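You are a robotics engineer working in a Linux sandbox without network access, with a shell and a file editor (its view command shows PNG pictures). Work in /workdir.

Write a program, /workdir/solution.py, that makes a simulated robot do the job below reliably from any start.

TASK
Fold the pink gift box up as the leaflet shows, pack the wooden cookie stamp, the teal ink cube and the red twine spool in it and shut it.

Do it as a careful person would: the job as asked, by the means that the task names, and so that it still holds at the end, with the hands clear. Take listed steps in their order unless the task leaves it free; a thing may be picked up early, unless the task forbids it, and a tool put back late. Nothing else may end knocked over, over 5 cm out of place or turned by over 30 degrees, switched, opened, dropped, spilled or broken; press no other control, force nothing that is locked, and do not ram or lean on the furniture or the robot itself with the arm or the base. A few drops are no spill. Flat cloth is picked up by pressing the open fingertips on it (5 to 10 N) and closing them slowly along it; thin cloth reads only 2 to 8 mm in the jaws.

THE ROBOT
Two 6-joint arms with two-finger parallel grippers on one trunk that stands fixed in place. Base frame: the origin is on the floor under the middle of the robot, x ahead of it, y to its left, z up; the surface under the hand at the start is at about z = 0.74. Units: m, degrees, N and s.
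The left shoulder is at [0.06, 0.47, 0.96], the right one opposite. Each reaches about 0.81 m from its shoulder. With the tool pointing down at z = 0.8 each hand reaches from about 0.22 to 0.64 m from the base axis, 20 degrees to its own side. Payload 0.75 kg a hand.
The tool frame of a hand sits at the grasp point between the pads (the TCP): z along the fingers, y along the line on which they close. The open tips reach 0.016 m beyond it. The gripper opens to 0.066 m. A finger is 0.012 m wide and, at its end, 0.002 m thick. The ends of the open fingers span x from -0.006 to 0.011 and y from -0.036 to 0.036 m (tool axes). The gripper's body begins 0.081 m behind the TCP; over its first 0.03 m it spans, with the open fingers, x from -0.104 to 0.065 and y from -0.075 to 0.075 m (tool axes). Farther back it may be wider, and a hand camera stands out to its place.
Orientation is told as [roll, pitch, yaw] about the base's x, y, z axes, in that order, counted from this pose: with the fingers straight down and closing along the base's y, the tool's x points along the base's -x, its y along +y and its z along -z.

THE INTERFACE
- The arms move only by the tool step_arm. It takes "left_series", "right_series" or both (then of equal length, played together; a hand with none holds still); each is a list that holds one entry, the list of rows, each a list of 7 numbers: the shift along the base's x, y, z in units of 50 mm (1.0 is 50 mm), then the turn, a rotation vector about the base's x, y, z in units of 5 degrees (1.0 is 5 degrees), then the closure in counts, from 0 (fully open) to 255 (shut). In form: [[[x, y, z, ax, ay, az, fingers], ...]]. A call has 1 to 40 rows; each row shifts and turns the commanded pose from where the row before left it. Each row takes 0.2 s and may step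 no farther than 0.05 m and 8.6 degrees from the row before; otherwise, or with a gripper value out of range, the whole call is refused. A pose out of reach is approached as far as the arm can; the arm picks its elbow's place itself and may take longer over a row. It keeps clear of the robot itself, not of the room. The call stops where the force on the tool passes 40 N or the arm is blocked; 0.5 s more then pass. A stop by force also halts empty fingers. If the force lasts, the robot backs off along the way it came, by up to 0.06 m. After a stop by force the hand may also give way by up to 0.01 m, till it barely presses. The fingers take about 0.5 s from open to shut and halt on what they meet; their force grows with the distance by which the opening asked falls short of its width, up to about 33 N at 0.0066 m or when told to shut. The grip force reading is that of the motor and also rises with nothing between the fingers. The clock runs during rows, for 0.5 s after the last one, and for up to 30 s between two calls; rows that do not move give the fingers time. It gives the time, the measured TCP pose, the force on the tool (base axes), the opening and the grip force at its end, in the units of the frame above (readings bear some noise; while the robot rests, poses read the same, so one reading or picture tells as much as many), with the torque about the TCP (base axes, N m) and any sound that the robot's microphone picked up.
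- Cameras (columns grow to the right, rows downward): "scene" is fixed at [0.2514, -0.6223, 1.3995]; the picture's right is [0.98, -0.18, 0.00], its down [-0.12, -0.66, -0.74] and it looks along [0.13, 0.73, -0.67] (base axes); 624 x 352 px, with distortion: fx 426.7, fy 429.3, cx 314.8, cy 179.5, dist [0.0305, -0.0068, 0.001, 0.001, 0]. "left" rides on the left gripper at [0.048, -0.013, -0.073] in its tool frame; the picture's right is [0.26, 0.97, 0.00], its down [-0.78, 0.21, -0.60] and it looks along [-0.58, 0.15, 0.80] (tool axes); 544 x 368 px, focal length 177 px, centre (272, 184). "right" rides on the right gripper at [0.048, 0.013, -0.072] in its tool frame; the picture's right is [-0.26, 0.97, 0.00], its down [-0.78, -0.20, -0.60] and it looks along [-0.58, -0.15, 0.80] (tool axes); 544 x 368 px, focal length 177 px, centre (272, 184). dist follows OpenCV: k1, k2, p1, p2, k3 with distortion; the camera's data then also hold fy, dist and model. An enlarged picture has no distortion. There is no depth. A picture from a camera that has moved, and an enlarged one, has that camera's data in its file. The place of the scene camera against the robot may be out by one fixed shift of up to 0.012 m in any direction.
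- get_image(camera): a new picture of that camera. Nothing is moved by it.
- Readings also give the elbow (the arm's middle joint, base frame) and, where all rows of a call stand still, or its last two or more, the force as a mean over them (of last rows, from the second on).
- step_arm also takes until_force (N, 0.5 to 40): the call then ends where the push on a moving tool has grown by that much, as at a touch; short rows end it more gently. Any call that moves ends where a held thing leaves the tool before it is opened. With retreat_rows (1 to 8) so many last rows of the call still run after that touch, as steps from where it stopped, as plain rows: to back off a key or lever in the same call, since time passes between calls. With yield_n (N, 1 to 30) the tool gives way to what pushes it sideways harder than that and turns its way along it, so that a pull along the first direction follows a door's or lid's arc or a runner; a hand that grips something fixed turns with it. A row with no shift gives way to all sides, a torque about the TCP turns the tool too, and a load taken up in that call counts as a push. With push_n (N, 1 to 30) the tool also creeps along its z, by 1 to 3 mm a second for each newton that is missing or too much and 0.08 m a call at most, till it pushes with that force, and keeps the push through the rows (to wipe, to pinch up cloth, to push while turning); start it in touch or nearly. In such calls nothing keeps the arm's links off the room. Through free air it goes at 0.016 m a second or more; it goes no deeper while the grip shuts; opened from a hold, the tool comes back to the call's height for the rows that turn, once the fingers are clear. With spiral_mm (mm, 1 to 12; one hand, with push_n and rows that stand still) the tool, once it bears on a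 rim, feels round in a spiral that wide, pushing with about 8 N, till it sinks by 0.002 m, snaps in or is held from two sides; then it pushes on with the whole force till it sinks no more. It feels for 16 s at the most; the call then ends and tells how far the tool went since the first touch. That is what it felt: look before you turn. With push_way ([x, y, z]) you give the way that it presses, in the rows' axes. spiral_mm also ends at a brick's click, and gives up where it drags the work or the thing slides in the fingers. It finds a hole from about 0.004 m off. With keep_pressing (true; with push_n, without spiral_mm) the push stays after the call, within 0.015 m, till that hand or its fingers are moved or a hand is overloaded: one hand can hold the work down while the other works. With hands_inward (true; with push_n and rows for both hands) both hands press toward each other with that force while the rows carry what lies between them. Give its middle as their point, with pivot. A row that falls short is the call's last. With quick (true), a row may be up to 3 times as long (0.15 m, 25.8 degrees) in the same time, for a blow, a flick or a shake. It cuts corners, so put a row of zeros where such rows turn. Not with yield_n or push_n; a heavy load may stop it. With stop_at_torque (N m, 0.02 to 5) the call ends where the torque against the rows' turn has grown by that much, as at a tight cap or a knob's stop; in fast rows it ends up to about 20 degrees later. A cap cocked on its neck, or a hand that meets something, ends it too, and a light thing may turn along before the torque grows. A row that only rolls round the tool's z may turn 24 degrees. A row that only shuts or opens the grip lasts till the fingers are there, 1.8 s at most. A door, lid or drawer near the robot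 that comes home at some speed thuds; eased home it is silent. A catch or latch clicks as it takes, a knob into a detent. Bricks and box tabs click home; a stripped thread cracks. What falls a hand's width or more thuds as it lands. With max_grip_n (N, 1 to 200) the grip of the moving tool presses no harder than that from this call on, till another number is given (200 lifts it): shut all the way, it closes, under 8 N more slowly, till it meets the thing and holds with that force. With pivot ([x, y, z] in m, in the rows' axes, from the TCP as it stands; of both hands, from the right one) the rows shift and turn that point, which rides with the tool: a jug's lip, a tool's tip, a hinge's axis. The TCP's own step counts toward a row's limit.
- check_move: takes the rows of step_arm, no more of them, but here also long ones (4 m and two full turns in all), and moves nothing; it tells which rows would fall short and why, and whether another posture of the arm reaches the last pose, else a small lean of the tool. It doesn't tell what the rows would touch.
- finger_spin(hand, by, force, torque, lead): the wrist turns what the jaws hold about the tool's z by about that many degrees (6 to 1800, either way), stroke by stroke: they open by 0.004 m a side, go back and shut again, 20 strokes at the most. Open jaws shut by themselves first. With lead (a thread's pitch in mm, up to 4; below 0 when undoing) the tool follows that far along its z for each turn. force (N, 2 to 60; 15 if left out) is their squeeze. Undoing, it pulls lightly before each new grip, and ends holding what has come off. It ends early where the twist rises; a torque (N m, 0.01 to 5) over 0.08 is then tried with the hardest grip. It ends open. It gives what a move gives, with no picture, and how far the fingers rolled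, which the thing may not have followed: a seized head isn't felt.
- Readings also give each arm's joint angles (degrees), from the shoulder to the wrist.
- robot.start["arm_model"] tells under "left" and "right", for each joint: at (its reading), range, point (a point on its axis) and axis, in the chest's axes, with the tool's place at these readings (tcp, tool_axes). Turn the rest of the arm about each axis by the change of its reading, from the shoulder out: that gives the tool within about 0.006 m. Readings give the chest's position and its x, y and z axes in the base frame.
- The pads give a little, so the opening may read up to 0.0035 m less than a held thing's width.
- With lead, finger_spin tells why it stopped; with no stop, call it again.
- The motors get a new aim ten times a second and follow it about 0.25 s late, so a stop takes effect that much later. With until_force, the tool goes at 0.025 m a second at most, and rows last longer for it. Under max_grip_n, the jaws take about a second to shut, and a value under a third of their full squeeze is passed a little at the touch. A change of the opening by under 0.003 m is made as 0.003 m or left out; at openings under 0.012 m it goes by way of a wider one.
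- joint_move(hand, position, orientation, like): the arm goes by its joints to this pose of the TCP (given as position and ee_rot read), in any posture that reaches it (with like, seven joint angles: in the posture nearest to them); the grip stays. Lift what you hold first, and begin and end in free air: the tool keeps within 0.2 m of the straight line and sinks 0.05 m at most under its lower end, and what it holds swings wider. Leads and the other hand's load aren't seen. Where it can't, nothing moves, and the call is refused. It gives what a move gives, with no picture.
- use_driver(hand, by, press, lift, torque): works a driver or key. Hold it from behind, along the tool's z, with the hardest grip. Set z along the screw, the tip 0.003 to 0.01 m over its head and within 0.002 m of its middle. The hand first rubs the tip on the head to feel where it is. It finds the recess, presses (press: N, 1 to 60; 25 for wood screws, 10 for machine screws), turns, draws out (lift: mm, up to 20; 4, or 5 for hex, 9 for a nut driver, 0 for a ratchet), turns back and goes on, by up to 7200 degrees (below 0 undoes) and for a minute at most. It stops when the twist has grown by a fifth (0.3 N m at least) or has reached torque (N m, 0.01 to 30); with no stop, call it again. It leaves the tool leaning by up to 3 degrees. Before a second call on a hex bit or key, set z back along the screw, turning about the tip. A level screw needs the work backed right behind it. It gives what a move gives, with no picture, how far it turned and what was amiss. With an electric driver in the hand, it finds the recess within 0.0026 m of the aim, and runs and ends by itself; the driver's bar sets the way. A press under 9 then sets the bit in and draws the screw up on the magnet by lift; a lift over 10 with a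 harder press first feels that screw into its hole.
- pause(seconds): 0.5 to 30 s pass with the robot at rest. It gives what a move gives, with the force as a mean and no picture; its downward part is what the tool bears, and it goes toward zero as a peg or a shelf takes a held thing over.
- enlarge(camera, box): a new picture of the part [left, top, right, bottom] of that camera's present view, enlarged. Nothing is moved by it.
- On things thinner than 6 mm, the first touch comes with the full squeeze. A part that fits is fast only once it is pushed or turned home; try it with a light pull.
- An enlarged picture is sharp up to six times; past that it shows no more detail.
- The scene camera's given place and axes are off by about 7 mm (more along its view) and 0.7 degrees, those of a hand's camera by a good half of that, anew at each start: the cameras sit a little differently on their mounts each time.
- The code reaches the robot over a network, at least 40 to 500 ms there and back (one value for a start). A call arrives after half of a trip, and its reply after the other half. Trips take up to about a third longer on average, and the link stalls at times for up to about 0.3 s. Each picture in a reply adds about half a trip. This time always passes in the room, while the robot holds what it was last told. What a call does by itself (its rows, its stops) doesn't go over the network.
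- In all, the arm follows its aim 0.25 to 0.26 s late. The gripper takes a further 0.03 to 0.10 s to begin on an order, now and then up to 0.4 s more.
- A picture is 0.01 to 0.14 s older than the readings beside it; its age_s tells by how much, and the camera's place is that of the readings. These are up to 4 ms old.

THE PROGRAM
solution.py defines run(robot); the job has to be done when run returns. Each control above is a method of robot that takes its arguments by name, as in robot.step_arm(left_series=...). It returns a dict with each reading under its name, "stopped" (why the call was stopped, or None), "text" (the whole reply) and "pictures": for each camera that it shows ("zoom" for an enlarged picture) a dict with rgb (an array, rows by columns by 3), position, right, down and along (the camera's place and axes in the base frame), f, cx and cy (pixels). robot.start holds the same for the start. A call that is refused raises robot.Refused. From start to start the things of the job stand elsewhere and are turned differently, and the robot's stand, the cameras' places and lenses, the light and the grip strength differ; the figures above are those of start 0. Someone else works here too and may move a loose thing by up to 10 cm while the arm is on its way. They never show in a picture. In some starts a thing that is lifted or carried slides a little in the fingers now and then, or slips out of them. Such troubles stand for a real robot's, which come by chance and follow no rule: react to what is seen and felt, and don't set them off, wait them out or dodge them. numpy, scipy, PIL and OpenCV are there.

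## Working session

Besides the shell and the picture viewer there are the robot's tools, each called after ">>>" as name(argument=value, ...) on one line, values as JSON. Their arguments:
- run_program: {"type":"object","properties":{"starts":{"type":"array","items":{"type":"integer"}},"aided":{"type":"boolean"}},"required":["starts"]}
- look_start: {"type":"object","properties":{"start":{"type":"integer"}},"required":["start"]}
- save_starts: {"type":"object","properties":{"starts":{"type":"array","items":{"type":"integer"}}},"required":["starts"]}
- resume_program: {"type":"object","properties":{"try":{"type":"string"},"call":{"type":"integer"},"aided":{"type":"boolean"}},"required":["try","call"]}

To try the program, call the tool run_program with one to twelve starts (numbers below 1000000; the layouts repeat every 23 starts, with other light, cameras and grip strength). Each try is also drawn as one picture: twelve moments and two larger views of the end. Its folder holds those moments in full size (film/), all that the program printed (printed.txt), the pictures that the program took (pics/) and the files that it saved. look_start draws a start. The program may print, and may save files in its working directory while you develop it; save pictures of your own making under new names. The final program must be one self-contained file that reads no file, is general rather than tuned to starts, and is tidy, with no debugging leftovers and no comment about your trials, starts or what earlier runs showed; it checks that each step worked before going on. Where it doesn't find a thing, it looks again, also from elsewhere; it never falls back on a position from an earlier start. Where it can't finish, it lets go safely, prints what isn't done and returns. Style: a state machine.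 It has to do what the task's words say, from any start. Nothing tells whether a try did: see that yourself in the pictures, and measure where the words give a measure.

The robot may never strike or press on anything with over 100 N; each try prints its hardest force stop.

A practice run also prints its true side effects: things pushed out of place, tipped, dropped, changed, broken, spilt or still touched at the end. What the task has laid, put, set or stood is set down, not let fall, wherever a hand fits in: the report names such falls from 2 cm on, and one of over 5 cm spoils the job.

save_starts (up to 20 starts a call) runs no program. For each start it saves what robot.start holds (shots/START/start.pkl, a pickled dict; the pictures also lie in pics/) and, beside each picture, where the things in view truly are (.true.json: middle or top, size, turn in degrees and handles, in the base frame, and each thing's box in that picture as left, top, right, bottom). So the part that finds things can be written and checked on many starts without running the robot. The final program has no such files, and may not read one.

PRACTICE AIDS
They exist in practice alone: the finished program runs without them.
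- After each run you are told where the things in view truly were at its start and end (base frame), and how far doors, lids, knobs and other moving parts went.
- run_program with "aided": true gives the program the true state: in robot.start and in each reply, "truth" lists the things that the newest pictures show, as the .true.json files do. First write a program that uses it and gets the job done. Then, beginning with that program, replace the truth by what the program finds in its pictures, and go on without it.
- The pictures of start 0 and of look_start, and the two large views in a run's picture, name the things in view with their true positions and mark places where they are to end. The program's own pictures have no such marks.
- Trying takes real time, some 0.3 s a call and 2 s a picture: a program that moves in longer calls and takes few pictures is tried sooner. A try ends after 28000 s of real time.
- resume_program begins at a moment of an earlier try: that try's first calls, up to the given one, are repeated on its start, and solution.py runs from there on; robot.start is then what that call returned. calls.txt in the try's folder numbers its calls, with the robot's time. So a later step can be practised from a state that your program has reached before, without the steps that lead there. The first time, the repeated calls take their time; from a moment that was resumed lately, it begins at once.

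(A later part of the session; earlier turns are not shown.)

```bash
cd /workdir; cat src/g_job.py
```

```text
def station(x, y, yaw):
    return np.array([x, y, np.radians(yaw)])


BACK_STATION = station(0.295, 0.24, -3)
BACK_MARGIN = 0.078                        # it lies at least so far from the table's edge
FRONT_STATION = station(0.352, 0.245, -62)
EAR_STATIONS = {"left": station(0.368, 0.245, -32), "right": station(0.375, 0.22, -188)}
ROLL_STATIONS = {"left": FRONT_STATION, "right": EAR_STATIONS["right"]}
WING_SPOT = np.array([0.465, 0.35])        # where the left hand can work on the wing at any turn of the blank
BACK_ANGLE = 86.3
SWAYING = ("front", "back", "lid")         # creases that change without being worked on
FAR_EDGE = 0.605                           # the leaflet stands beyond this
RELAYS = [(0.26, -0.04), (0.3, -0.04), (0.26, -0.005), (0.3, -0.005), (0.35, -0.005),
          (0.27, 0.035), (0.31, 0.035), (0.35, 0.035), (0.4, 0.035)]
SEARCH_FOCI = [("right", 0.4, -0.2), ("right", 0.52, -0.14), ("left", 0.36, 0.03), ("left", 0.42, 0.2),
               ("right", 0.35, -0.36), ("left", 0.4, 0.38), ("right", 0.55, -0.3), ("left", 0.24, 0.2)]


class Job:
    """The state machine: each state does one step, checks it and names the state to follow."""

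    TRIES = 5

    def __init__(self, robot):
        self.body = Body(robot)
        self.carton = None
        self.edge = None                       # where the table begins
        self.lenses = {}                       # for each hand a view that is blind only where its fingers are
        self.views = []                        # those of the last look at the box
        self.hold = None                       # the right hand's grip on the lid
        self.wing_holds = {}                   # for each hand that pinches a wing, its course
        self.side = "left"                     # the side that is being folded
        self.clicks = 0                        # how many were heard before that side
        self.places = {}                       # frames of the tops of the items outside the box
        self.unpacked = list(ITEMS)
        self.tumbled = set()                   # items that may lie on any face
        self.sightings = []                    # the looks for those since an item was last handled
        self.set_down = False                  # whether the present item lies as a hand has put it
        self.visits = Counter()

    def run(self, state=None):
        state = state or self.find_box
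        while state:
            state = self.step(state)

    def step(self, state):
        self.stage = (state.__name__, self.side, len(self.unpacked))
        self.visits[self.stage] += 1
        if self.visits[self.stage] > self.TRIES * (3 if state == self.next_item else 1):
            return self.give_up(state)
        try:
            if self.hold and self.hold.arm.gap < 0.001:
                self.let_go()
            return state()
        except Exception as trouble:
            print(f"{state.__name__}: {trouble}")
            self.recover(trouble)
            return self.next_item if state in (self.fetch_item, self.stow_item) else state

    @property
    def attempt(self):
        """How often the present state has been tried before."""
        return self.visits[self.stage] - 1

    @property
    def back_station(self):
        return np.r_[max(BACK_STATION[0], self.edge + BACK_MARGIN), BACK_STATION[1:]]

    # Seeing

    def observe(self, changes=None, place=None, arm=None):
        """Measure the box. Changes give, for each crease that was worked on, its likely, least and greatest angle."""
        arm, changes = arm or self.body.left, changes or {}
        expected = self.carton.bent({name: angles[0] for name, angles in changes.items()})
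        self.carton = expected = expected if place is None else expected.moved(place)
        doubts, self.views = {name: angles[1:] for name, angles in changes.items() if angles[1:]}, []
        for pose in self.vantages(arm, expected, list(doubts)):
            self.views.append(self.body.look_from(arm, pose, self.carton))
            fit, seen = track(self.views, expected, doubts)
            self.carton = expected.moved(seen.place).bent({name: seen.angles[name] for name in (*changes, *SWAYING)})
            if fit > 0.7 and all(abs(seen.angles[name] - expected.angles[name]) < 25
                                 and agreement(self.views, seen, [name])[0] > 0.6 for name in doubts if name in seen.shown):
                break
        if fit < 0.35:
            self.carton = expected
            raise Trouble("the box is not to be seen")
        return self.carton.angles

    def vantages(self, arm, carton, names):
        """Three poses, well apart, from which a hand sees the box and the named creases best."""
        middles = [apply(carton.flap(name), [0.03, 0, 0]) for name in names]
        focus = np.mean([apply(carton.base, [0, 0, 0.03])] * max(len(names), 1) + middles, 0)
        lens = self.lenses[arm]
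        options = list(self.body.lookouts(arm, carton, [focus], (14, 36), [0.215]))
        if len(options) < 6:
            options += self.body.lookouts(arm, carton, [focus], (25, 48, 60), [0.26])
        rated = sorted(options, key=lambda option: np.log(vagueness(lens, lens.riding(option[0]), carton, names))
                       + 0.4 * np.abs(option[1] - arm.aim).max())
        chosen = []
        for pose, _ in rated:
            if all(apart(pose, other)[0] > 0.08 for other in chosen):
                chosen.append(pose)
        return chosen[:3]

    def overview(self, side, x, y, span=0.15):
        """A hand's view that shows as much as may be of the table around a point."""
        def shortfall(option):
            pose, q = option
            hidden = 1 - lens.shows(lens.project(area, lens.riding(pose))).mean()
            return 4 * hidden + pose[2, 2] + 2 * pose[2, 3] + 0.1 * np.abs(q - arm.aim).max()

        arm = self.body.arms[side]
        lens, steps = self.lenses[arm], np.linspace(-span, span, 7)
        area = np.array(list(product(x + steps, y + steps, [TABLE])))
        options = self.body.lookouts(arm, self.carton, [[x, y, TABLE]], (8, 24, 40), (0.2, 0.29))
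        return self.body.look_from(arm, min(options, key=shortfall)[0], self.carton)

    def spot(self, view, item, centre, span, least=0.55):
        """Note where a view shows an item, if it does."""
        score, place = spot_item(view, item, np.array([*centre[:2], TABLE + ITEM_HEIGHT + 0.002]), span)
        if item in self.tumbled and view not in self.sightings:
            view.blind = self.lenses[view.arm].blind
            self.sightings.append(view)
        if item in self.tumbled and score < 0.95:
            taken = [apply(self.carton.base, np.r_[other.spot, 0] * MM) for other in ITEMS if other not in self.unpacked]
            taken += [spot[:3, 3] for other, spot in self.places.items() if other != item]
            block = spot_block(self.sightings[-3:], item, self.carton, centre, span, taken)
            score, place = block if block[0] > least + 0.07 else (score, place)
        if score > least:
            self.places[item] = place
        return score > least

    def seek(self, items):
        """Look over the table till some items are found."""
        for side, x, y in SEARCH_FOCI:
            view = self.overview(side, x, y)
            items = [item for item in items if not self.spot(view, item, (x, y), 240)]
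            self.fence()
            if items or side == "right":
                self.body.park(self.body.arms[side], self.carton)
            if not items:
                return
        self.tumbled.update(items)
        raise Trouble(f"the {items[0].name} is not to be seen")

    def fence(self, but=None):
        """Keep the arms clear of the items on the table."""
        self.body.blocks = [(place, np.array([0.022, 0.022, 0.003])) for item, place in self.places.items() if item != but]

    # Holding and moving the box

    def bring(self, place):
        """See that the box, with its lid up, stands at a station."""
        for _ in range(3):
            off = np.abs(self.carton.place - place)
            if off[:2].max() < 0.022 and off[2] < np.radians(7):
                break
            if self.hold and off[2] < np.radians(45):
                self.hold.shift(self.carton.place, place, 12)
            else:
                self.let_go()
                with self.handwork():
                    carry(self.body, self.carton, [place])
            self.observe({"back": (self.carton.angles["back"], 50, 100)} if not self.hold else {}, place)

    def take_lid(self, force, height=48):
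        """The right hand grips the lid over the wing that faces it."""
        if not self.hold:
            side = "left" if self.side == "right" else "right"
            self.body.park(self.body.left, self.carton)
            self.hold = grip_lid(self.body, self.carton, side, force, height)
            self.body.wary = False
            if not 0.001 < self.body.right.gap < 0.006:
                self.let_go()
                raise Trouble("the right hand has missed the lid")
            return True

    def square_back(self):
        """Stand the back wall just short of upright: else its ears, or its own edge, get in the way of a side."""
        aim = BACK_ANGLE + np.where(self.carton.angles["back"] < BACK_ANGLE, 3, -1)
        for _ in range(4):
            if self.side == "right" or abs(self.carton.angles["back"] - BACK_ANGLE) < 2.3:
                break
            pull_upright(self.hold, self.carton, aim)
            aim += BACK_ANGLE - self.observe({"back": (BACK_ANGLE, 70, 100), "lid": (3,)})["back"]

    def let_go(self, park=True):
        if self.hold:
            hold, self.hold = self.hold, None
            hold.let_go(0.1)
            self.body.wary = not self.wing_holds
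            if park:
                self.body.park(self.body.right, self.carton)

    def clear_hand(self, arm):
        """Open a hand and draw it back."""
        self.body.press(arm, 0 * Z)
        self.body.squeeze(arm, min(arm.gap + 0.025, OPEN_GAP), 3)
        self.body.move(arm, [raised(backed(arm.target, 0.04), 0.02)], 0.06)

    def free_hands(self):
        for arm in self.body.arms.values():
            if arm not in self.wing_holds and not (self.hold and arm is self.hold.arm):
                with suppress(Trouble):
                    self.clear_hand(arm)

    @contextmanager
    def handwork(self):
        """Trouble at the work frees the hands; the state's own check then tells how far the work has got."""
        try:
            yield
        except Moved:
            raise
        except Trouble as trouble:
            print(f"{self.stage[0]}: {trouble}")
            self.free_hands()

    def recover(self, trouble):
        """Free the working hands and measure the box anew."""
        try:
            if not isinstance(trouble, Moved):
                self.free_hands()
            if len(self.lenses) == 2:
                arm = self.body.right if self.body.left in self.wing_holds else self.body.left
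                self.observe(arm=arm)
        except Exception as further:
            print(f"recovering: {further}")

    def give_up(self, state):
        for arm in self.body.arms.values():
            try:
                self.clear_hand(arm)
                self.body.park(arm, self.carton)
            except Exception as trouble:
                print(f"letting go: {trouble}")
        print(f"Not done: the step {state.__name__} and those after it.")

    # States

    def find_box(self):
        views = [self.body.look(camera) for camera in ("scene", *SIDES)]
        carton = sweep(views, Carton((0.38, 0.12, 0)), PANELS, 0.3, 180, 0.03)
        self.carton = sweep(views, carton, PANELS, 0.05, 12, 0.01)
        return self.calibrate

    def calibrate(self):
        """Both hands look at the flat blank from many sides, which tells where hands and cameras truly are."""
        body, found, taken = self.body, [], []
        for arm in (body.right, body.left):
            body.park(body.other(arm), self.carton)
            foci = apply(self.carton.base, np.array([(0, 130, 0), (-30, 60, 0), (130, 70, 0)]) * [MM, sign_of(arm.side) * MM, 0])
            options = list(body.lookouts(arm, self.carton, foci, (8, 28, 45), (0.1, 0.17)))
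            views = [body.look_from(arm, pose, self.carton) for pose in spread_out(options, arm.aim, 7)]
            found += [rims for view in views if (rims := lock_on(view, self.carton))]
            self.lenses[arm] = copy(views[0])
            self.lenses[arm].blind = np.minimum.reduce([view.blind for view in views])
            taken += views
        place, misfit = calibrate([body.left, body.right], found, self.carton.place)
        if misfit > 0.45 or min(sum(rims.view.arm is arm for rims in found) for arm in self.lenses) < 5:
            self.lenses.clear()
            return self.find_box
        for view in (*taken, *self.lenses.values()):
            view.pose = view.corrected(view.arm.offset, view.arm.mount)
        self.carton, self.edge = Carton(place), table_edge(taken)
        return self.find_items

    def find_items(self):
        self.seek(ITEMS)
        return self.lay_out

    def lay_out(self):
        """Drag the blank till its left wing is in easy reach."""
        body, carton = self.body, self.carton
        way = WING_SPOT - apply(carton.base, [0.18, 0.106, 0])[:2]
        ahead = FAR_EDGE - apply(carton.base, np.c_[OUTLINE, 0 * OUTLINE[:, 0]])[:, 0].max()
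        way[0] = np.clip(way[0], min(self.edge + BACK_MARGIN - carton.place[0], 0), max(ahead, 0))
        costs = []
        for courses in (pinch_courses(carton, "left wing", 54.5, -11, 40), wing_courses(carton, self.back_station)):
            body.choose(body.left, courses, carton, PANELS, 4)
            costs.append(body.cost)
        if max(costs) < 0.25 or np.linalg.norm(way) < 0.02:
            return self.crease_wing
        place = carton.place + [*way, 0]
        with self.handwork():
            drag(body, carton, [place])
        self.observe(place=place)
        return self.lay_out

    def crease_wing(self):
        with self.handwork():
            pinch_up(self.body, self.carton, "left wing", 54.5, -11, 40)
        angles = self.observe({"left wing": (20, 0, 40)})
        return self.raise_back if angles["left wing"] > 14 else self.lay_out

    def raise_back(self):
        course = grip_wing(self.body, self.carton, self.back_station)
        if course:
            self.carton = Carton(self.back_station, {"back": 76})
            with self.handwork():
                raise_back_wall(self.body, course, self.back_station)
            self.body.park(self.body.right, self.carton)
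        angles = self.observe({"back": (self.carton.angles["back"], 0, 100), "left wing": (0 if course else 20, -10, 40)})
        if angles["back"] > 62 - 6 * self.attempt:
            return self.crease_front
        return self.raise_back if angles["back"] > 12 else self.crease_wing

    def crease_front(self):
        self.let_go()
        self.bring(FRONT_STATION)
        rest = self.carton.angles["front"]
        with self.handwork():
            pinch_up(self.body, self.carton, "front", 62.7, -15, 24 if rest < 5 else 34)
        angles = self.observe({"front": (rest + 10, 0, 45), "back": (self.carton.angles["back"], 50, 90)})
        return self.erect_front if angles["front"] > 15 else self.crease_front

    def erect_front(self):
        if self.take_lid(16):
            self.observe({"back": (self.carton.angles["back"], 50, 90)})
        with self.handwork():
            erect_front_wall(self.body, self.carton)
        front = self.observe({"front": (63, 0, 90)})["front"]
        return self.set_front if front > 45 else self.erect_front if front > 12 else self.crease_front

    def set_front(self):
        self.take_lid(16)
        with self.handwork():
            push_front_wall(self.body, self.carton, 155 + 3 * self.attempt)
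        ears = {side + " front ear": (-30, -60, 0) for side in SIDES}
        if self.observe({"front": (90, 50, 110)} | ears)["front"] < 86:
            return self.set_front
        return self.fold_back_ear

    def fold_ear(self, end):
        """Tells whether the ear stays in."""
        self.bring(EAR_STATIONS[self.side])
        self.take_lid(12)
        self.square_back()
        name = f"{self.side} {end} ear"
        with self.handwork():
            push_ear(self.body, self.body.left, self.carton, self.side, end, 156 + 4 * min(self.attempt, 2))
        return self.observe({name: (85, -45, 105)})[name] > 72

    def fold_back_ear(self):
        return self.fold_front_ear if self.fold_ear("back") else self.fold_back_ear

    def fold_front_ear(self):
        return self.curl_side if self.fold_ear("front") else self.fold_front_ear

    def curl_side(self):
        self.take_lid(12)
        with self.handwork():
            curl_side(self.body, self.hold, self.carton, self.side)
        outer, top, inner = side_panels_of(self.side)[:3]
        angles = self.observe({outer: (50, 0, 80), top: (22, 0, 50), inner: (0, -15, 30)})
        return self.square_walls if angles[outer] > 35 and angles[top] + angles[inner] > 8 else self.curl_side

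    def square_walls(self):
        """Stand the front and the back wall upright, or their ears would stick up into the fold of the side."""
        self.bring(ROLL_STATIONS[self.side])
        self.take_lid(12)
        self.square_back()
        if self.carton.angles["front"] < 85:
            push_front_wall(self.body, self.carton, 97 + 5 * self.attempt)
            self.observe({"front": (88, 70, 100)})
            return self.square_walls if self.attempt < 2 else self.roll_side
        return self.roll_side

    def roll_side(self):
        outer, top, inner, *ears = side_panels_of(self.side)
        if self.body.clicks == self.clicks:
            with self.handwork():
                roll_side(self.body, self.carton, self.side)
        if self.body.clicks == self.clicks:
            self.observe({outer: (60, 20, 95), top: (50, 0, 100), inner: (45, -10, 110)})
            return self.square_walls
        rolled = {outer: (90,), top: (85,), inner: (95,), "front": (90,), "back": (90,)} | {ear: (90,) for ear in ears}
        self.observe(rolled)
        self.let_go()
        if self.side == "right":
            return self.next_item
        self.side, self.clicks = "right", self.body.clicks
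        self.observe()
        return self.fold_back_ear

    def next_item(self):
        """Decide what the first unpacked item needs. One that has fallen into the box is set down properly, if it can be."""
        if not self.unpacked:
            return self.crease_tuck
        item = self.unpacked[0]
        if item not in self.places:
            self.seek([item])
        place = self.places[item]
        self.fence(item)
        if inside(self.carton, place):
            tries = self.visits["stow_item", self.side, len(self.unpacked)]
            if not self.set_down and tries < self.TRIES and self.stow_cost(item, place) < 12:
                return self.stow_item
            self.places.pop(self.unpacked.pop(0))
            self.set_down = False
            return self.next_item
        if self.set_down or (cost := self.stow_cost(item, place)) < 0.7:
            return self.stow_item
        self.body.choose(self.body.right, fetch_courses(item, place, [(RELAYS[1], 0)]), self.carton)
        return self.stow_item if cost < self.body.cost else self.fetch_item

    def stow_cost(self, item, place):
        self.body.choose(self.body.left, stow_courses(item, place, self.carton), self.carton)
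        return self.body.cost

    def reach_item(self, arm, item, courses):
        """Hover over an item till a look bears out its place; gives the course, or None if it is elsewhere."""
        self.set_down = False
        for _ in range(3):
            before = self.places.pop(item)
            course = self.body.travel(arm, courses(before), self.carton)
            view = self.body.look(arm.side)
            if not (self.spot(view, item, before[:3, 3], 130) or self.spot(view, item, before[:3, 3], 4, 0.28)):
                return None
            if apart(before, self.places[item])[0] > 0.04:
                return None
            if apart(before, self.places[item])[0] < 0.012:
                return self.body.travel(arm, courses(self.places[item]), self.carton)

    def move_item(self, arm, item, course):
        """Take an item along a course, and note where it is if that has worked."""
        grasp, self.sightings = inverse(self.places.pop(item)) @ course.grip[0].pose, []
        self.set_down = transfer(self.body, arm, course)
        if self.set_down:
            self.places[item] = course.leave[0].pose @ inverse(grasp)
        else:
            self.tumbled.add(item)

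    def fetch_item(self):
        body, item = self.body, self.unpacked[0]
        body.park(body.left, self.carton)
        body.park(body.right, self.carton)
        spots = [spot for spot in RELAYS if spot[0] > self.edge + 0.04]
        relays = product(spots, range(-30, 60, 15 if item.width == item.size else 30))
        relays = sorted(relays, key=lambda relay: self.stow_cost(item, relayed(item, self.places[item], *relay)))
        view = self.overview("right", 0.33, 0, 0.1)
        relays = [(spot, spin) for spot, spin in relays if bare_table(view, spot)][:5]
        if not relays:
            raise Trouble("there is no free spot between the hands")
        if course := self.reach_item(body.right, item, lambda place: fetch_courses(item, place, relays)):
            self.move_item(body.right, item, course)
        body.park(body.right, self.carton)
        return self.next_item

    def stow_item(self):
        body, item = self.body, self.unpacked[0]
        self.observe()
        self.bring(ROLL_STATIONS["right"])
        if course := self.reach_item(body.left, item, lambda place: stow_courses(item, place, self.carton)):
            self.move_item(body.left, item, course)
            self.places.pop(item, None)
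            view = self.overview("left", *apply(self.carton.base, [-0.02, 0, 0])[:2], 0.06)
            if track([view], self.carton, {})[0] < 0.6:
                self.observe()
            self.spot(view, item, self.carton.place, 130)
        return self.next_item

    def crease_tuck(self):
        self.observe()
        self.bring(ROLL_STATIONS["right"])
        if self.take_lid(10, 92):
            self.observe()
        with self.handwork():
            bend_tuck(self.body, self.carton)
        return self.fold_right_wing if self.observe({"tuck": (60, 0, 100)})["tuck"] > 40 else self.crease_tuck

    def fold_wing(self, arm, side, force):
        """Pinch a wing flat and hold the box by it, in place of the other hand; tells whether that worked."""
        name, other = side + " wing", self.body.other(arm)
        course, load = flatten_wing(self.body, arm, self.carton, side), other.push
        if 0.0045 < arm.gap < 0.011:
            self.body.press(other, 0 * Z)
            self.body.press(arm, -force * Z)
        if 0.0045 < arm.gap < 0.011:
            self.wing_holds[arm], self.carton = course, self.carton.bent({name: 172})
            return True
        self.body.press(arm, 0 * Z)
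        self.body.press(other, load)
        self.body.go({arm: course.release + course.leave}, 0.06)
        self.observe({name: (-8 - 8 * self.attempt,)}, arm=arm)
        self.carton = self.carton.bent({name: min(self.carton.angles[name], -8 - 8 * self.attempt)})
        return False

    def release_wing(self, arm, side):
        course = self.wing_holds.pop(arm)
        self.body.press(arm, 0 * Z)
        self.body.go({arm: course.release + course.leave}, 0.06)
        self.carton = self.carton.bent({side + " wing": 104})

    def fold_right_wing(self):
        if not self.fold_wing(self.body.left, "right", 16):
            return self.fold_right_wing
        self.let_go(park=False)
        self.observe(arm=self.body.right)
        return self.fold_left_wing

    def fold_left_wing(self):
        if not self.fold_wing(self.body.right, "left", 8):
            return self.fold_left_wing
        self.release_wing(self.body.left, "right")
        self.observe({"right wing": (104, 60, 120), "tuck": (self.carton.angles["tuck"], 30, 100)})
        return self.shut_lid

    def shut_lid(self):
        body = self.body
        course = grip_corner(body, self.carton)
        if body.left.gap < 0.015:
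            raise Trouble("the left hand has missed the tuck")
        if self.wing_holds:
            self.release_wing(body.right, "left")
        self.carton = self.carton.bent({"lid": 90, "tuck": 90})
        with self.handwork():
            swing_lid_shut(body, course)
        body.park(body.right, self.carton)
        return self.check_lid

    def check_lid(self):
        if self.observe({"lid": (90, 0, 95)})["lid"] < 80:
            self.observe({"tuck": (65, 30, 115), "lid": (self.carton.angles["lid"], 0, 80)})
            return self.shut_lid
        shut = unexplained(self.views, self.carton) < 0.03
        if not shut and not self.attempt:
            return self.check_lid
        self.body.park(self.body.left, self.carton)
        print("The box is packed and shut." if shut else "Not done: the lid is down, but a flap sticks out.")


def spread_out(options, start, count):
    """Of some poses with their joint angles, so many that differ most, in an order that keeps the way short."""
    angles = np.array([q for _, q in options])
    weighted = angles * [2, 2, 2, 1, 1.3, 0.6]
    picks = [cdist([start], angles).argmin()]
    while len(picks) < count:
        picks.append(cdist(weighted[picks], weighted).min(0).argmax())
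    order = picks[:1]
    while len(order) < len(set(picks)):
        order.append(min(set(picks) - set(order), key=lambda k: np.abs(angles[k] - angles[order[-1]]).max()))
    return [options[k][0] for k in order]


def run(robot):
    Job(robot).run()
```

```bash
cd /workdir; cat src/f_moves.py
```

```text
def leaning(heading, lean):
    """Direction from the fingertips to the wrist."""
    return turn(Z, heading) @ turn(Y, lean) @ Z


def hand_at(place, point, wrist, closing, finger=0.0):
    """Tip frame for a point (mm) and directions in a frame; finger is that point's offset on the closing line."""
    axes = tool_axes(-np.asarray(wrist, float), np.asarray(closing, float))
    return place @ frame(np.asarray(point, float) * MM, axes) @ frame([0, -finger, 0])


def raised(pose, height):
    return frame(height * Z) @ pose


def pinching(carton, name, along, hand, lean, gap, x, height=0.0):
    """One fingertip stands on the card at a flap's crease, the other lies outward of it."""
    height += 1.5 + 2 * np.sin(np.radians(max(-lean, 0)))
    return Stance(hand_at(carton.crease(name), (x, along, height), leaning(0, lean), hand * X, -hand * gap / 2), gap)


def backed(pose, distance):
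    return pose @ frame([0, 0, -distance])


def pinch_courses(carton, name, length, along, roll):
    x = max(length * np.cos(np.radians(carton.angles[name])) - 63.3, -5)
    for hand in (1, -1):
        steps = [(2, x, 45), (2, x + 3, 25), (2, x + 1, 5), (2, x, 5), (2, x, 0), (-roll / 2, x, 0), (-roll, x, 0)]
        yield [pinching(carton, name, along, hand, lean, OPEN_GAP, x, height) for lean, x, height in steps]


def pinch_up(body, carton, name, length, along, roll):
    """Lift a flap a little: the outer fingertip pinches its edge, and the hand rolls in about the inner one."""
    arm, crease, load = body.left, carton.crease(name), -24 * Z
    course = body.begin(arm, pinch_courses(carton, name, length, along, roll), carton, list(PANELS))
    hand = np.sign(course[0].pose[:3, 1] @ crease[:3, 0])
    body.go({arm: course[1:3]}, 0.08)
    body.go({arm: course[3:4]}, 0.1)
    body.settle(arm)
    body.go({arm: course[4:5]}, 0.02)
    body.press(arm, load)
    body.squeeze(arm, (length - 9) * MM, 6, max_grip_n=6)
    gap = arm.gap
    x = (apply(inverse(crease), arm.pose[:3, 3])[0] - gap / 2) / MM
    rolling = [pinching(carton, name, along, hand, -lean, gap, x).pose for lean in (0, 2, *np.linspace(4, roll, 6))]
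    body.move(arm, rolling, 0.05, push=load)
    body.call("pause", seconds=3)
    body.move(arm, rolling[-2:-5:-1], 0.05, push=load / 3)
    body.squeeze(arm, OPEN_GAP, 3)
    body.move(arm, [raised(arm.target, 0.003), pinching(carton, name, along, hand, 0, OPEN_GAP, x + 4, 45).pose])


def front_stance(carton, tip, lean, skew, hand, gap, push=np.zeros(3)):
    """A hand over the front wall, with its outer fingertip at a point (mm) and a force in the crease's frame."""
    crease = carton.crease("front")
    pose = hand_at(crease, np.add(tip, (0, -26, 0)), turn(Y, lean) @ turn(X, skew) @ Z, hand * slope(-lean), hand * max(gap, CARD) / 2)
    return Stance(pose, gap, crease[:3, :3] @ push)


FRONT_HANDS = list(product((0, 14, -14, 26, -26), (1, -1)))
FRONT_PANELS = ["front", "base", "left front ear", "right front ear"]


def erect_courses(carton):
    """The fingers get around the creased front wall, grip it and turn it past upright."""
    rest = np.radians(carton.angles["front"])
    for hand in FRONT_HANDS:
        def under(x, z):
            return front_stance(carton, (x, 0, z), 45, *hand, 0.03)

        def gripping(angle, gap=0.0, radius=41):
            return front_stance(carton, turn(Y, -angle) @ [radius, 0, -1.5 - gap / 2 / MM], 90 - angle, *hand, gap)

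        yield Course(start=[under(85, 50)], near=[under(68, 6)],
                     grip=[under(61 * (np.cos(rest) - np.sin(rest)) + 9, 6), gripping(45)],
                     turn=[gripping(angle) for angle in np.linspace(56, 115, 6)],
                     back=[gripping(angle) for angle in np.linspace(102, 66, 4)],
                     leave=[gripping(66, 0.03, radius) for radius in (41, 90)])


def over_courses(carton, top, radius=55):
    """One fingertip gets behind the raised front wall and pushes it in; far over, its flat ears give way."""
    rest = min(carton.angles["front"], 82)
    for hand in FRONT_HANDS:
        def pushing(angle, force=0.0, off=0.0):
            lean = np.interp(angle, (90, 160), (8, 19))
            tip = turn(Y, -angle) @ [radius, 0, -1.5]
            if angle < 90 - lean:
                tip = turn(Y, -angle) @ [62.7, 0, -1.5] - (62.7 - radius) * leaning(0, lean)
            return front_stance(carton, tip + off * X, lean, *hand, 0.03 + off * MM, force * slope(angle + 90))

        first = pushing(rest, off=12)
        yield Course(start=[first._replace(pose=raised(first.pose, 0.04))], near=[first],
                     push=[pushing(angle, (angle - rest) / 12) for angle in np.linspace(rest, min(top, 140), 7)],
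                     force=[pushing(angle, (angle - 126) / 3) for angle in np.arange(top, 147, -4)[::-1]],
                     back=[*(pushing(angle) for angle in (145, 125, 105, 88) if angle < top), pushing(85, off=10)],
                     leave=[first._replace(pose=raised(pushing(85, off=12).pose, 0.04))])


def flap_courses(carton, side):
    """The open fingertips come down on a flat side."""
    s = sign_of(side)
    for heading, lean, x, roll in product((90, 70, 50, 110), (30, 20), (0, 14), (90, 270, 60, 240, 120, 300)):
        pose = carton.base @ frame([x * MM, s * 0.182, CARD], hand_axes(s * heading, lean, roll))
        yield [Stance(raised(pose, height), OPEN_GAP) for height in (0.04, 0.006, 0)]


def hold_down(body, carton, side, force=18):
    arm = body.arms[side]
    course = body.travel(arm, flap_courses(carton, side), carton, side_panels_of(side)[:3])
    body.go({arm: course[1:2]}, 0.1)
    body.go({arm: course[2:]}, 0.02)
    body.press(arm, -force * Z)


def hand_axes(heading, lean, roll):
    """Tool axes for a hand that leans toward a heading; at no roll the fingers close in the plane of the lean."""
    return turn(Z, heading) @ turn(Y, lean) @ turn(Z, roll - 90) @ DOWN


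FINGER_EDGES = np.array([(*(finger_size(depth) * turn(Z, angle)[:2, 0]), -depth)
                         for depth in range(0, 60, 2) for angle in range(0, 360, 30)]) * MM


def against(carton, name, point, axes):
    """The shut hand's tip frame over a point (mm) of a flap, with the fingers just touching its outer face."""
    flap = carton.flap(name)
    pose = frame(apply(flap, np.array([*point, 0]) * MM), carton.base[:3, :3] @ axes)
    beyond, height = carton.beside(name, apply(pose, FINGER_EDGES))
    return frame(-flap[:3, 2] * (height[beyond < 0].max() + CARD / 2)) @ pose


def sign_of(side):
    return 1 if side == "left" else -1


def ear_courses(carton, side, end, top=152):
    """The shut fingertips get behind an ear, low down, swing it in (to the ninth stance) and let it come back."""
    name, s = f"{side} {end} ear", sign_of(side)
    point = (45, -15 * np.sign(carton.crease(name)[2, 1]))
    angles = [*np.linspace(carton.angles[name], top, 7), top - 25, top - 55]
    shares = np.clip(np.array(angles) / top, 0, 1)
    states = [carton.bent({name: angle, end: (1 - k) * carton.angles[end] + k * 92}) for angle, k in zip(angles, shares)]
    choices = {"back": ((62, 75), (110, 128, 146), (32, 40, 48), (24, 36)),
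               "front": ((110, 140), (72, 90), (8, 20, 32), (30, 42))}[end]
    for h0, h1, l0, l1, roll, twist in product(*choices, (0, 180), (0, 35, -35)):
        poses = [against(state, name, point, hand_axes(s * (h0 + k * (h1 - h0)), l0 + k * (l1 - l0), roll + twist))
                 for state, k in zip(states, shares)]
        first, last = (frame(-0.012 * states[k].flap(name)[:3, 2]) @ poses[k] for k in (0, -1))
        yield [Stance(pose, 0) for pose in (backed(first, 0.05), first, *poses, backed(last, 0.05))]


def slope(angle):
    """Direction in a crease's frame, so many degrees up from outward."""
    return turn(Y, -angle) @ X


def on_inner(outer, curl, radius, off=1.5):
    """A point (mm, in the outer wall's crease frame) over the inner wall, for two angles of the rolled side."""
    inner = outer + curl
    return 63.1 * slope(outer) + 6.6 * slope(outer + curl / 2) + radius * slope(inner) + off * slope(inner - 90)


def side_stance(carton, side, tip, lean, gap, finger, hand, twist=0):
    """A hand that leans outward over a side, its lower (-1) or upper (1) fingertip at a point."""
    crease, s = carton.crease(side + " outer"), sign_of(side)
    return Stance(hand_at(crease, tip + [0, 14 * s, 0], turn(X, -8 * s) @ leaning(0, lean),
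                          hand * turn(Z, twist) @ slope(-lean), -hand * finger * gap / 2), gap)


def curl_courses(carton, side, lean=45, overlap=22):
    """The lower finger slips under a side's raised edge (third stance), then curls the side up and inward."""
    def lifting(outer, curl):
        if outer + curl < 90 - lean:
            return on_inner(outer, curl, 61) - overlap * leaning(0, lean)
        return on_inner(outer, curl, 61 - overlap, 2.5)

    shapes = [(12, 6), (22, 13), (32, 21), (45, 31), (60, 42), (76, 53), (90, 66)]
    tips = np.array([(152, 0, 60), (144, 0, 18), *(lifting(*shape) for shape in shapes)])
    for hand in (1, -1):
        yield [side_stance(carton, side, tip, lean, OPEN_GAP, -1, hand) for tip in tips]


def roll_courses(carton, side, radius=42, depth=32):
    """The upper fingertip folds the inner wall over while the lower one keeps the outer wall hard against the ears,
    which would else get in the way. Then the first rises a little as they close, so that the tabs slide over the
    floor to their slots, and a twist about the ridge drives them in."""
    outer, curl = carton.angles[side + " outer"], min(carton.angles[side + " top"] + carton.angles[side + " inner"], 110)
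    for first_lean, twist, hand in product((30, 22), (0, 7, -7), (1, -1)):
        def pushing(outer, curl, off=3):
            return side_stance(carton, side, on_inner(outer, curl, radius, off), first_lean, OPEN_GAP, 1, hand, twist)

        def pinching(tip, lean):
            gap = max((-0.5 - tip[0]) / np.cos(np.radians(lean)), ([-3, 0, 64] - tip) @ slope(-lean))
            return side_stance(carton, side, tip, lean, gap * MM, 1, hand, twist)

        def seating(lean):
            sine, cosine = np.sin(np.radians(-lean)), np.cos(np.radians(lean))
            gap = (9.5 + depth * sine) / cosine
            tip = np.array([-8, 0, 63.1 - depth * cosine - gap * sine])
            return side_stance(carton, side, tip, lean, gap * MM, 1, hand, twist)

        first, folded = pushing(outer, curl, 22), on_inner(90, 145, radius)
        yield Course(
            start=[first._replace(pose=backed(first.pose, 0.05))], near=[first],
            push=[pushing(*shape) for shape in np.linspace((outer, curl), (90, 85), 6)],
            fold=[pinching(on_inner(90, curl, radius), lean) for curl, lean in np.linspace((100, first_lean), (145, -12), 6)],
            close=[pinching(np.array([x, 0, z]), lean) for x, z, lean in np.linspace((*folded[::2], -12), (-10, 33, -4), 5)],
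            seat=[seating(lean) for lean in (-2, -7, -12, -17)])


def wing_courses(carton, place, top=144):
    """The left hand grips the lifted wing, slides the blank to a place by it, and there raises the back wall."""
    rest = carton.angles["back"] * (carton.angles["back"] > 12)
    wing = carton.bent({"left wing": carton.angles["left wing"] - 20 if rest else 0}).flap("left wing")

    def swung(angle, straighten=0, place=place):
        keys = (0, 45, 70, 105, 135)
        lid, bend = np.interp(angle, keys, (0, 0, 0, 0, -3)), np.interp(angle, keys, (45, 30, 19, 6, 0))
        return Carton(place, {"back": angle, "lid": lid, "left wing": -straighten if straighten else bend})

    resting = Carton(place, {"back": 78, "left wing": -3})
    for skew, hand in product((-18, -9, 0), (1, -1)):
        def under(x, z):
            return Stance(hand_at(wing, (x, -12, z), leaning(1.1 * skew, 45), hand * leaning(1.1 * skew, -45),
                                  -hand * 0.025), 0.05)

        def holding(state, out=0.0, gap=0.0):
            pose = hand_at(state.flap("left wing"), (36, -12, 0), turn(Z, skew) @ X, hand * Z)
            return Stance(backed(pose, out), gap)

        stops = [holding(swung(rest, place=stop)) for stop in np.linspace(carton.place, place, 5)]
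        yield Course(
            start=[under(80, 50)], near=[under(64, 3)], grip=[under(44, 2), stops[0]], slide=stops[1:],
            swing=[holding(swung(angle)) for angle in np.linspace(rest + 9, top, 15)],
            back=[holding(swung(*shape)) for shape in ((130, 4), (115, 10), (100, 16), (85, 20))],
            rest=[holding(resting)], leave=[holding(resting, out, 0.04) for out in (0, 0.04)])


WING_PANELS = ["left wing", "lid", "tuck", "back"]


def grip_wing(body, carton, place):
    """Gives the course for raising the back wall at a place, if the fingers have got hold of the wing."""
    arm = body.left
    course = approach(body, arm, wing_courses(carton, place), carton, WING_PANELS, 4)
    body.go({arm: course.grip}, 0.04, max_grip_n=30)
    body.squeeze(arm, 0, 5)
    if arm.gap > 0.0012:
        return course
    body.go({arm: course.grip[:1] + course.near + course.start}, 0.06)


def raise_back_wall(body, course, place):
    arm = body.left
    body.go({arm: course.slide}, 0.06, keep=True)
    blank = Carton(place)
    blank.coming = [blank.bent({"back": angle}) for angle in range(70, 151, 10)]
    hold_down(body, blank, "right")
    body.go({arm: course.swing}, 0.06, keep=True)
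    body.call("pause", seconds=5)
    body.go({arm: course.back}, 0.06)
    body.call("pause", seconds=2)
    body.go({arm: course.rest}, 0.06)
    body.squeeze(arm, 0.04, 3)
    body.go({arm: course.leave}, 0.1)
    body.press(body.right, 0 * Z, 2)
    body.move(body.right, [raised(body.right.target, height) for height in (0.003, 0.06)])


def erect_front_wall(body, carton):
    arm = body.left
    course = approach(body, arm, erect_courses(carton), carton, FRONT_PANELS)
    body.go({arm: course.grip}, 0.04, max_grip_n=200)
    body.squeeze(arm, 0, 4)
    body.go({arm: course.turn}, 0.04)
    body.call("pause", seconds=3)
    body.go({arm: course.back}, 0.04)
    body.go({arm: course.leave}, 0.08)


def push_front_wall(body, carton, top):
    """Push the front wall in to an angle, and let it spring back."""
    arm = body.left
    course = approach(body, arm, over_courses(carton, top), carton, FRONT_PANELS)
    body.go({arm: course.push}, 0.04)
    for stance in course.force:
        body.go({arm: [stance]}, 0.02)
        body.call("pause", seconds=2)
        if np.linalg.norm(arm.force) > 28:
            break
    body.call("pause", seconds=5)
    body.go({arm: course.back + course.leave}, 0.06)


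def drag_courses(carton, places):
    """The upright fingertips come down on the flat left side (third stance) and take the box through some places."""
    for heading in (0, 180):
        poses = [hand_at(lying(*place), (0, 138, 3), Z, turn(Z, heading) @ X) for place in (carton.place, *places)]
        yield [Stance(pose, OPEN_GAP) for pose in (raised(poses[0], 0.04), raised(poses[0], 0.006), *poses)]
< truncated lines 304-335 >
...22), (1, -1)):
        pose = hand_at(carton.flap("lid"), (height, s * 55, 0), turn(Z, -s * pitch) @ Y * s, hand * Z)
        yield [Stance(backed(pose, 0.1), 0.05), Stance(pose, 0.05)]


def carry_courses(carton, places):
    """The fingers come down over the tuck, grip the lid, draw it upright and slide the box through some places."""
    stops = [carton.place]
    for place in places:
        stops += list(np.linspace(stops[-1], place, int(abs(place[2] - stops[-1][2]) / 0.4) + 2)[1:])
    leant = apply(inverse(carton.base) @ carton.flap("lid"), [0.12, 0, 0])[0] / MM
    for lean, hand in product((0, 22, 45, -22), (1, -1)):
        def holding(place, x, z, gap=0.0, out=0.0):
            pose = hand_at(lying(*place), (x, 1.2 * lean, z), leaning(90, lean), hand * X)
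            return Stance(backed(pose, out), gap)

        yield Course(start=[holding(stops[0], leant, 153, OPEN_GAP, 0.1)], down=[holding(stops[0], leant, 153, OPEN_GAP)],
                     upright=[holding(stops[0], 68, 153, 0.012)],
                     carry=[*(holding(stop, 70, 156) for stop in stops), holding(stops[-1], 70, 153)],
                     leave=[holding(stops[-1], leant, 153, OPEN_GAP, out) for out in (0, 0.1)])


def carry(body, carton, places):
    arm = body.left
    course = body.begin(arm, carry_courses(carton, places), carton, ["lid", "tuck", "left wing", "right wing"], 2)
    body.go({arm: course.down}, 0.08)
    body.go({arm: course.upright}, 0.04)
    body.settle(arm)
    body.squeeze(arm, 0, 6, max_grip_n=30)
    body.go({arm: course.carry}, 0.06, keep=True)
    body.squeeze(arm, 0.012, 3)
    body.go({arm: course.leave}, 0.1)


class Hold:
    """A hand that grips a panel of the box and keeps it down."""

    def __init__(self, body, arm, carton, panel):
        self.body, self.arm, self.carton, self.panel = body, arm, carton, panel
        self.grasp = inverse(carton.panel(panel)) @ arm.target

    def pose(self, carton):
        return carton.panel(self.panel) @ self.grasp

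    def take(self, poses, force=0, speed=0.05):
        self.body.move(self.arm, poses, speed, gap=0, push=-force * Z)

    def shift(self, old, new, force):
        """Slide the box over the table from one place to another, and bear down on it again."""
        grasp = inverse(lying(*old)) @ self.arm.target
        self.body.press(self.arm, -1 * Z)
        self.take([lying(*place) @ grasp for place in np.linspace(old, new, 5)[1:]], 1)
        self.body.press(self.arm, -force * Z)

    def let_go(self, way):
        self.body.press(self.arm, 0 * Z)
        self.body.squeeze(self.arm, 0.04, 3)
        self.body.move(self.arm, [backed(self.arm.target, way)])


def grip_lid(body, carton, side, force, height=48):
    """The right hand grips the lid from one side and bears down along it."""
    arm = body.right
    course = body.begin(arm, lid_courses(carton, side, height), carton, ["lid", side + " wing"])
    body.go({arm: course[1:]}, 0.06)
    body.settle(arm)
    body.squeeze(arm, 0, 7, max_grip_n=30)
    body.press(arm, -force * carton.flap("back")[:3, 0])
    return Hold(body, arm, carton, "lid")


def pull_upright(hold, carton, aim):
    """Draw the upright lid to where the back wall has an angle, while the load keeps the base from sliding."""
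    hold.take([hold.pose(carton.bent({"back": aim, "lid": 90 - aim}))], 12, 0.015)


def side_panels_of(side):
    return [f"{side} {name}" for name in ("outer", "top", "inner", "front ear", "back ear")]


def curl_side(body, hold, carton, side):
    """The holding hand tips the box so that a side's edge rises; the left hand gets under it and curls it up."""
    arm, s = body.left, sign_of(side)
    course = body.travel(arm, curl_courses(carton, side), carton, side_panels_of(side))
    level, pivot = hold.arm.target, carton.base @ frame([0, -s * 0.0933, 0])
    hold.take([pivot @ frame(axes=turn(X, s * 10)) @ inverse(pivot) @ level], 0, 0.03)
    try:
        body.go({arm: course[1:2]}, 0.06)
        body.settle(arm)
        body.go({arm: course[2:3]}, 0.04)
    finally:
        hold.take([level], 12, 0.03)
    body.go({arm: course[3:]}, 0.04)
    body.call("pause", seconds=4)
    body.go({arm: course[5:-1][::-1]}, 0.05)
    body.move(arm, [frame(carton.base[:3, 1] * s * 0.04 + 0.03 * Z) @ arm.target])


def roll_side(body, carton, side):
    """Fold a side's inner wall over the ears and pinch it till its tabs click."""
    arm, clicks = body.left, body.clicks
    course = body.travel(arm, roll_courses(carton, side), carton, side_panels_of(side))
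    body.go({arm: course.near}, 0.06)
    body.settle(arm)
    body.go({arm: course.push + course.fold}, 0.04, max_grip_n=200)
    body.call("pause", seconds=3)
    for force in (8, 12, 16, 16, 20, 20):
        body.go({arm: course.close}, 0.015)
        body.go({arm: [course.seat[0]._replace(gap=0)]}, 0.02)
        body.press(arm, -force * Z)
        body.go({arm: [stance._replace(gap=0, push=-force * Z) for stance in course.seat[1:]]}, 0.02)
        body.call("pause", seconds=2)
        body.press(arm, -3 * Z)
        body.squeeze(arm, 0.034, 3)
        if body.clicks >= clicks + 2:
            break
    body.move(arm, [course.seat[0].pose, backed(course.seat[0].pose, 0.08)], 0.08)


def rounding(angle, radius, off=0.0):
    """Where (mm, in a crease's frame) a fingertip pushes a flap of the lid, which gives way a little."""
    return turn(Y, -angle) @ [radius, 0, -2.5 - off] + [0, 0, 4 * np.sin(np.radians(max(angle, 0)))]


def round_courses(carton, name, skews, closing, radius=42):
    """One fingertip gets behind a flap of the lid and takes it round, while the other stays behind the lid."""
    crease, rest = carton.crease(name), carton.angles[name]
    for skew, hand in product(skews, (1, -1)):
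        def leading(angle, off=0.0, behind=7):
            tip = rounding(angle, radius, off)
            gap = max(tip[2] + behind, 0) * MM
            return Stance(hand_at(crease, tip, turn(Z, skew) @ X, hand * Z, hand * gap / 2), gap)

        first, last = leading(rest, 16), leading(0.45 * closing[-1], 0, 14)
        yield Course(
            start=[first._replace(pose=backed(first.pose, 0.05))], near=[first],
            push=[leading(angle) for angle in np.linspace(rest, 90, 7)],
            close=[leading(angle, 0, 2) for angle in closing],
            release=[*(leading(angle, 0, 3) for angle in closing[-2::-1]), leading(90, 0, 8), last],
            leave=[last._replace(pose=backed(last.pose, 0.06))])


def approach(body, arm, courses, carton, touched, still=None):
    """Bring a hand exactly to the near stance of the best of some courses, and give that course."""
    course = body.begin(arm, courses, carton, touched, still)
    body.go({arm: course.near}, 0.08)
    body.settle(arm)
    return course


def bend_tuck(body, carton):
    """Crease the tuck no further than leaves it spring to press on the front wall."""
    arm = body.left
    course = approach(body, arm, round_courses(carton, "tuck", (0, 25, -25), (105, 120)), carton, ["tuck", "lid"], 10)
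    body.follow(arm, [course.push[k] for k in (1, 1, 2, 2, 2, 3, 3, 4, 5, 6)] + course.close, 0.04, max_grip_n=200)
    body.call("pause", seconds=4)
    body.go({arm: course.release + course.leave}, 0.06)


def flatten_wing(body, arm, carton, side):
    """Pinch a wing flat on the lid, from behind the lid's plane on, and keep hold; gives the course for letting go."""
    name, skews = side + " wing", -sign_of(side) * np.array([0, 15, 30, 45])
    carton = carton.bent({name: min(carton.angles[name], -2)})
    courses = round_courses(carton, name, skews, (105, 120, 135, 150, 165, 178))
    course = approach(body, arm, courses, carton, [name, "lid"], 10)
    body.go({arm: course.push + course.close}, 0.04, max_grip_n=200)
    body.squeeze(arm, 0, 4)
    return course


def shut_courses(carton):
    """One fingertip takes the tuck round till the wings stop it; at a lid that stands ajar, both squeeze it round.
    The fingers grip the corner between lid and tuck and swing it down till the tuck is in; then the one on the lid
    presses it home."""
    rest = carton.angles["lid"]
    ajar, top = rest > 30, min(rest, 42)
    radius = 24 if ajar else 38
    for steep, sideways, hand in product((38, 46), (0, 20, -20), (1, -1)):
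        def leaned(place, tip, steep, offset):
            wrist = turn(slope(90 - steep), sideways) @ slope(-steep)
            return hand_at(place, tip, wrist, hand * slope(90 - steep), hand * offset)

        def leading(angle, off=0.0):
            tip = rounding(angle, radius, off)
            gap = np.clip((tip[2] + 9) * MM / np.cos(np.radians(steep)), 0, OPEN_GAP)
            return Stance(leaned(carton.crease("tuck"), tip, steep, gap / 2), gap)

        corner = turn(Y, -115) @ [radius, 0, -1.5]
        width = (corner[2] + 1.5) / np.cos(np.radians(steep))
        spot = [115, 0, 0] + corner - width * slope(90 - steep)

        def cornering(lid, steep=steep, gap=0.0, force=0.0):
            back = np.interp(lid, (top, 70), (carton.angles["back"], 90))
            pose = leaned(carton.bent({"back": back, "lid": lid}).flap("lid"), spot, steep, -(gap or width * MM) / 2)
            return Stance(pose, gap, -force * Z)

        last, gripping = cornering(90, 90, OPEN_GAP), (top, steep, width * MM + 0.003)
        if ajar:
            first = cornering(rest - 2, 56, OPEN_GAP)
            push = [cornering(*shape) for shape in np.linspace((rest, 56, 0.05), gripping, 5)]
        else:
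            first = leading(carton.angles["tuck"], 14)
            push = [*(leading(angle) for angle in np.linspace(carton.angles["tuck"], 100, 4)[1:]), cornering(*gripping)]
        yield Course(
            start=[first._replace(pose=backed(first.pose, 0.05))], near=[first], push=push,
            swing=[cornering(lid, force=4) for lid in np.linspace(top, 70, 7)],
            press=[cornering(71, steep + 18, width * MM + 0.008), cornering(74, steep + 34, OPEN_GAP),
                   cornering(80, 87, OPEN_GAP), last],
            leave=[last._replace(pose=raised(last.pose, 0.06))])


def grip_corner(body, carton):
    """The left hand takes the corner between lid and tuck; gives the course for shutting."""
    arm = body.left
    course = approach(body, arm, shut_courses(carton), carton, ["lid", "tuck"], 5)
    body.follow(arm, course.push, 0.04, 1.5)
    body.squeeze(arm, 0, 6, max_grip_n=10)
    return course


def swing_lid_shut(body, course):
    arm = body.left
    for stance in course.swing[::2] + course.press:
        body.go({arm: [stance]}, 0.04)
    for force in (12, 18, 24, 28):
        height = arm.pose[2, 3]
        body.press(arm, -force * Z)
        body.call("pause", seconds=3)
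        if force > 12 and height - arm.pose[2, 3] < 0.001:
            break
    body.press(arm, -3 * Z)
    body.go({arm: course.leave}, 0.05)


def steps_between(old, new):
    """Frames that lead from one to another in steps too short for anything to pass through the box unnoticed."""
    distance, angle = apart(old, new)
    count = int(max(distance / 0.025, angle / 10)) + 1
    return [blend(old, new, (k + 1) / count) for k in range(count)]


def transfer_course(item, grasp, places, height, slack=0.032):
    """The stances that take an item, in a grasp, through some frames of its top; it is carried at a height."""
    def holding(place, slack=0.0, out=0.0):
        return Stance(backed(place @ grasp, out), min(width + slack, OPEN_GAP))

    source, goal, (width, tall) = places[0], places[-1], bulk(item, places[0])
    way = [raised(place, TABLE + tall + height - place[2, 3]) for place in places]
    way[1:] = [place for old, new in zip(way, way[1:]) for place in steps_between(old, new)]
    return Course(start=[holding(source, OPEN_GAP, 0.07)], near=[holding(source, slack, 0.02)],
                  grip=[holding(source, slack)], carry=[holding(place) for place in way],
                  lower=[holding(raised(goal, 0.012))], place=[holding(raised(goal, -0.001))],
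                  leave=[holding(place, 0.009) for place in (goal, raised(goal, 0.03), way[-2])])


def grasp_at(heading, lean, hand):
    """Tip frame, in that of an item's top, with the fingers level on two sides of it."""
    return frame([0, 0, -0.011], hand_axes(heading, lean, 90 * hand))


def headings(item, place):
    return range(0, 360, 180 if bulk(item, place)[1] > ITEM_HEIGHT else 90 if item.width == item.size else 30)


def fetch_courses(item, source, relays):
    """The right hand brings an item to one of some relays: spots on the table, each with a turn of the item."""
    for relay, heading, lean, hand in product(relays, headings(item, source), (0, 15, 28, 40), (1, -1)):
        yield transfer_course(item, grasp_at(heading, lean, hand), [source, relayed(item, source, *relay)], 0.036)


def relayed(item, source, spot, spin):
    return frame([*spot, TABLE + bulk(item, source)[1]], turn(Z, spin) @ source[:3, :3])


def inside(carton, place):
    return (np.abs(apply(inverse(carton.base), place[:3, 3])[:2]) < [0.052, 0.08]).all()


def stow_courses(item, source, carton):
    """The left hand sets an item on its spot in the box, leaning toward the front and clear of the lid."""
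    def at(x, y):
        return carton.base @ frame([x * MM, y * MM, CARD + bulk(item, source)[1]], turn(Z, 180 - heading))

    side, (x, y) = np.sign(apply(inverse(carton.base), source[:3, 3])[1]), item.spot
    ways = product(([(x - 50, side * 100)], [(x - 50, side * 150)]), (0, 7), [0.032])
    if inside(carton, source):
        ways = product([[]], (-10, 0, 7, 14), (0.018, 0.01))
    for (bends, more, slack), heading, hand in product(ways, headings(item, source), (1, -1)):
        places = [source, *(at(*point) for point in (*bends, (x - 15, y), (x, y)))]
        yield transfer_course(item, grasp_at(heading, item.lean + more, hand), places, 0.078, slack)


def transfer(body, arm, course):
    """Tells whether an item was in the fingers up to its goal. Where its way is barred, it is taken back."""
    def holds():
        return abs(arm.gap - course.carry[0].gap) < 0.007

    body.go({arm: course.near}, 0.08)
    body.settle(arm)
    body.go({arm: course.grip}, 0.04)
    body.squeeze(arm, 0, 6, max_grip_n=25)
    way = [stance.pose for stance in course.grip + course.carry + course.lower]
    try:
        for stretch in (way[1:-1], way[-1:]):
            if holds():
                body.move(arm, stretch, 0.09)
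    except Trouble:
        if holds():
            body.move(arm, way[np.argmin([apart(pose, arm.pose)[0] for pose in way])::-1], 0.06)
        raise
    if not holds():
        body.squeeze(arm, course.grip[0].gap, 3)
        body.move(arm, [raised(arm.target, max(TABLE + 0.1 - arm.target[2, 3], 0))])
        return False
    body.settle(arm)
    body.move(arm, [course.place[0].pose], 0.03)
    body.squeeze(arm, course.leave[0].gap, 4)
    body.go({arm: course.leave}, 0.08)
    return True
```

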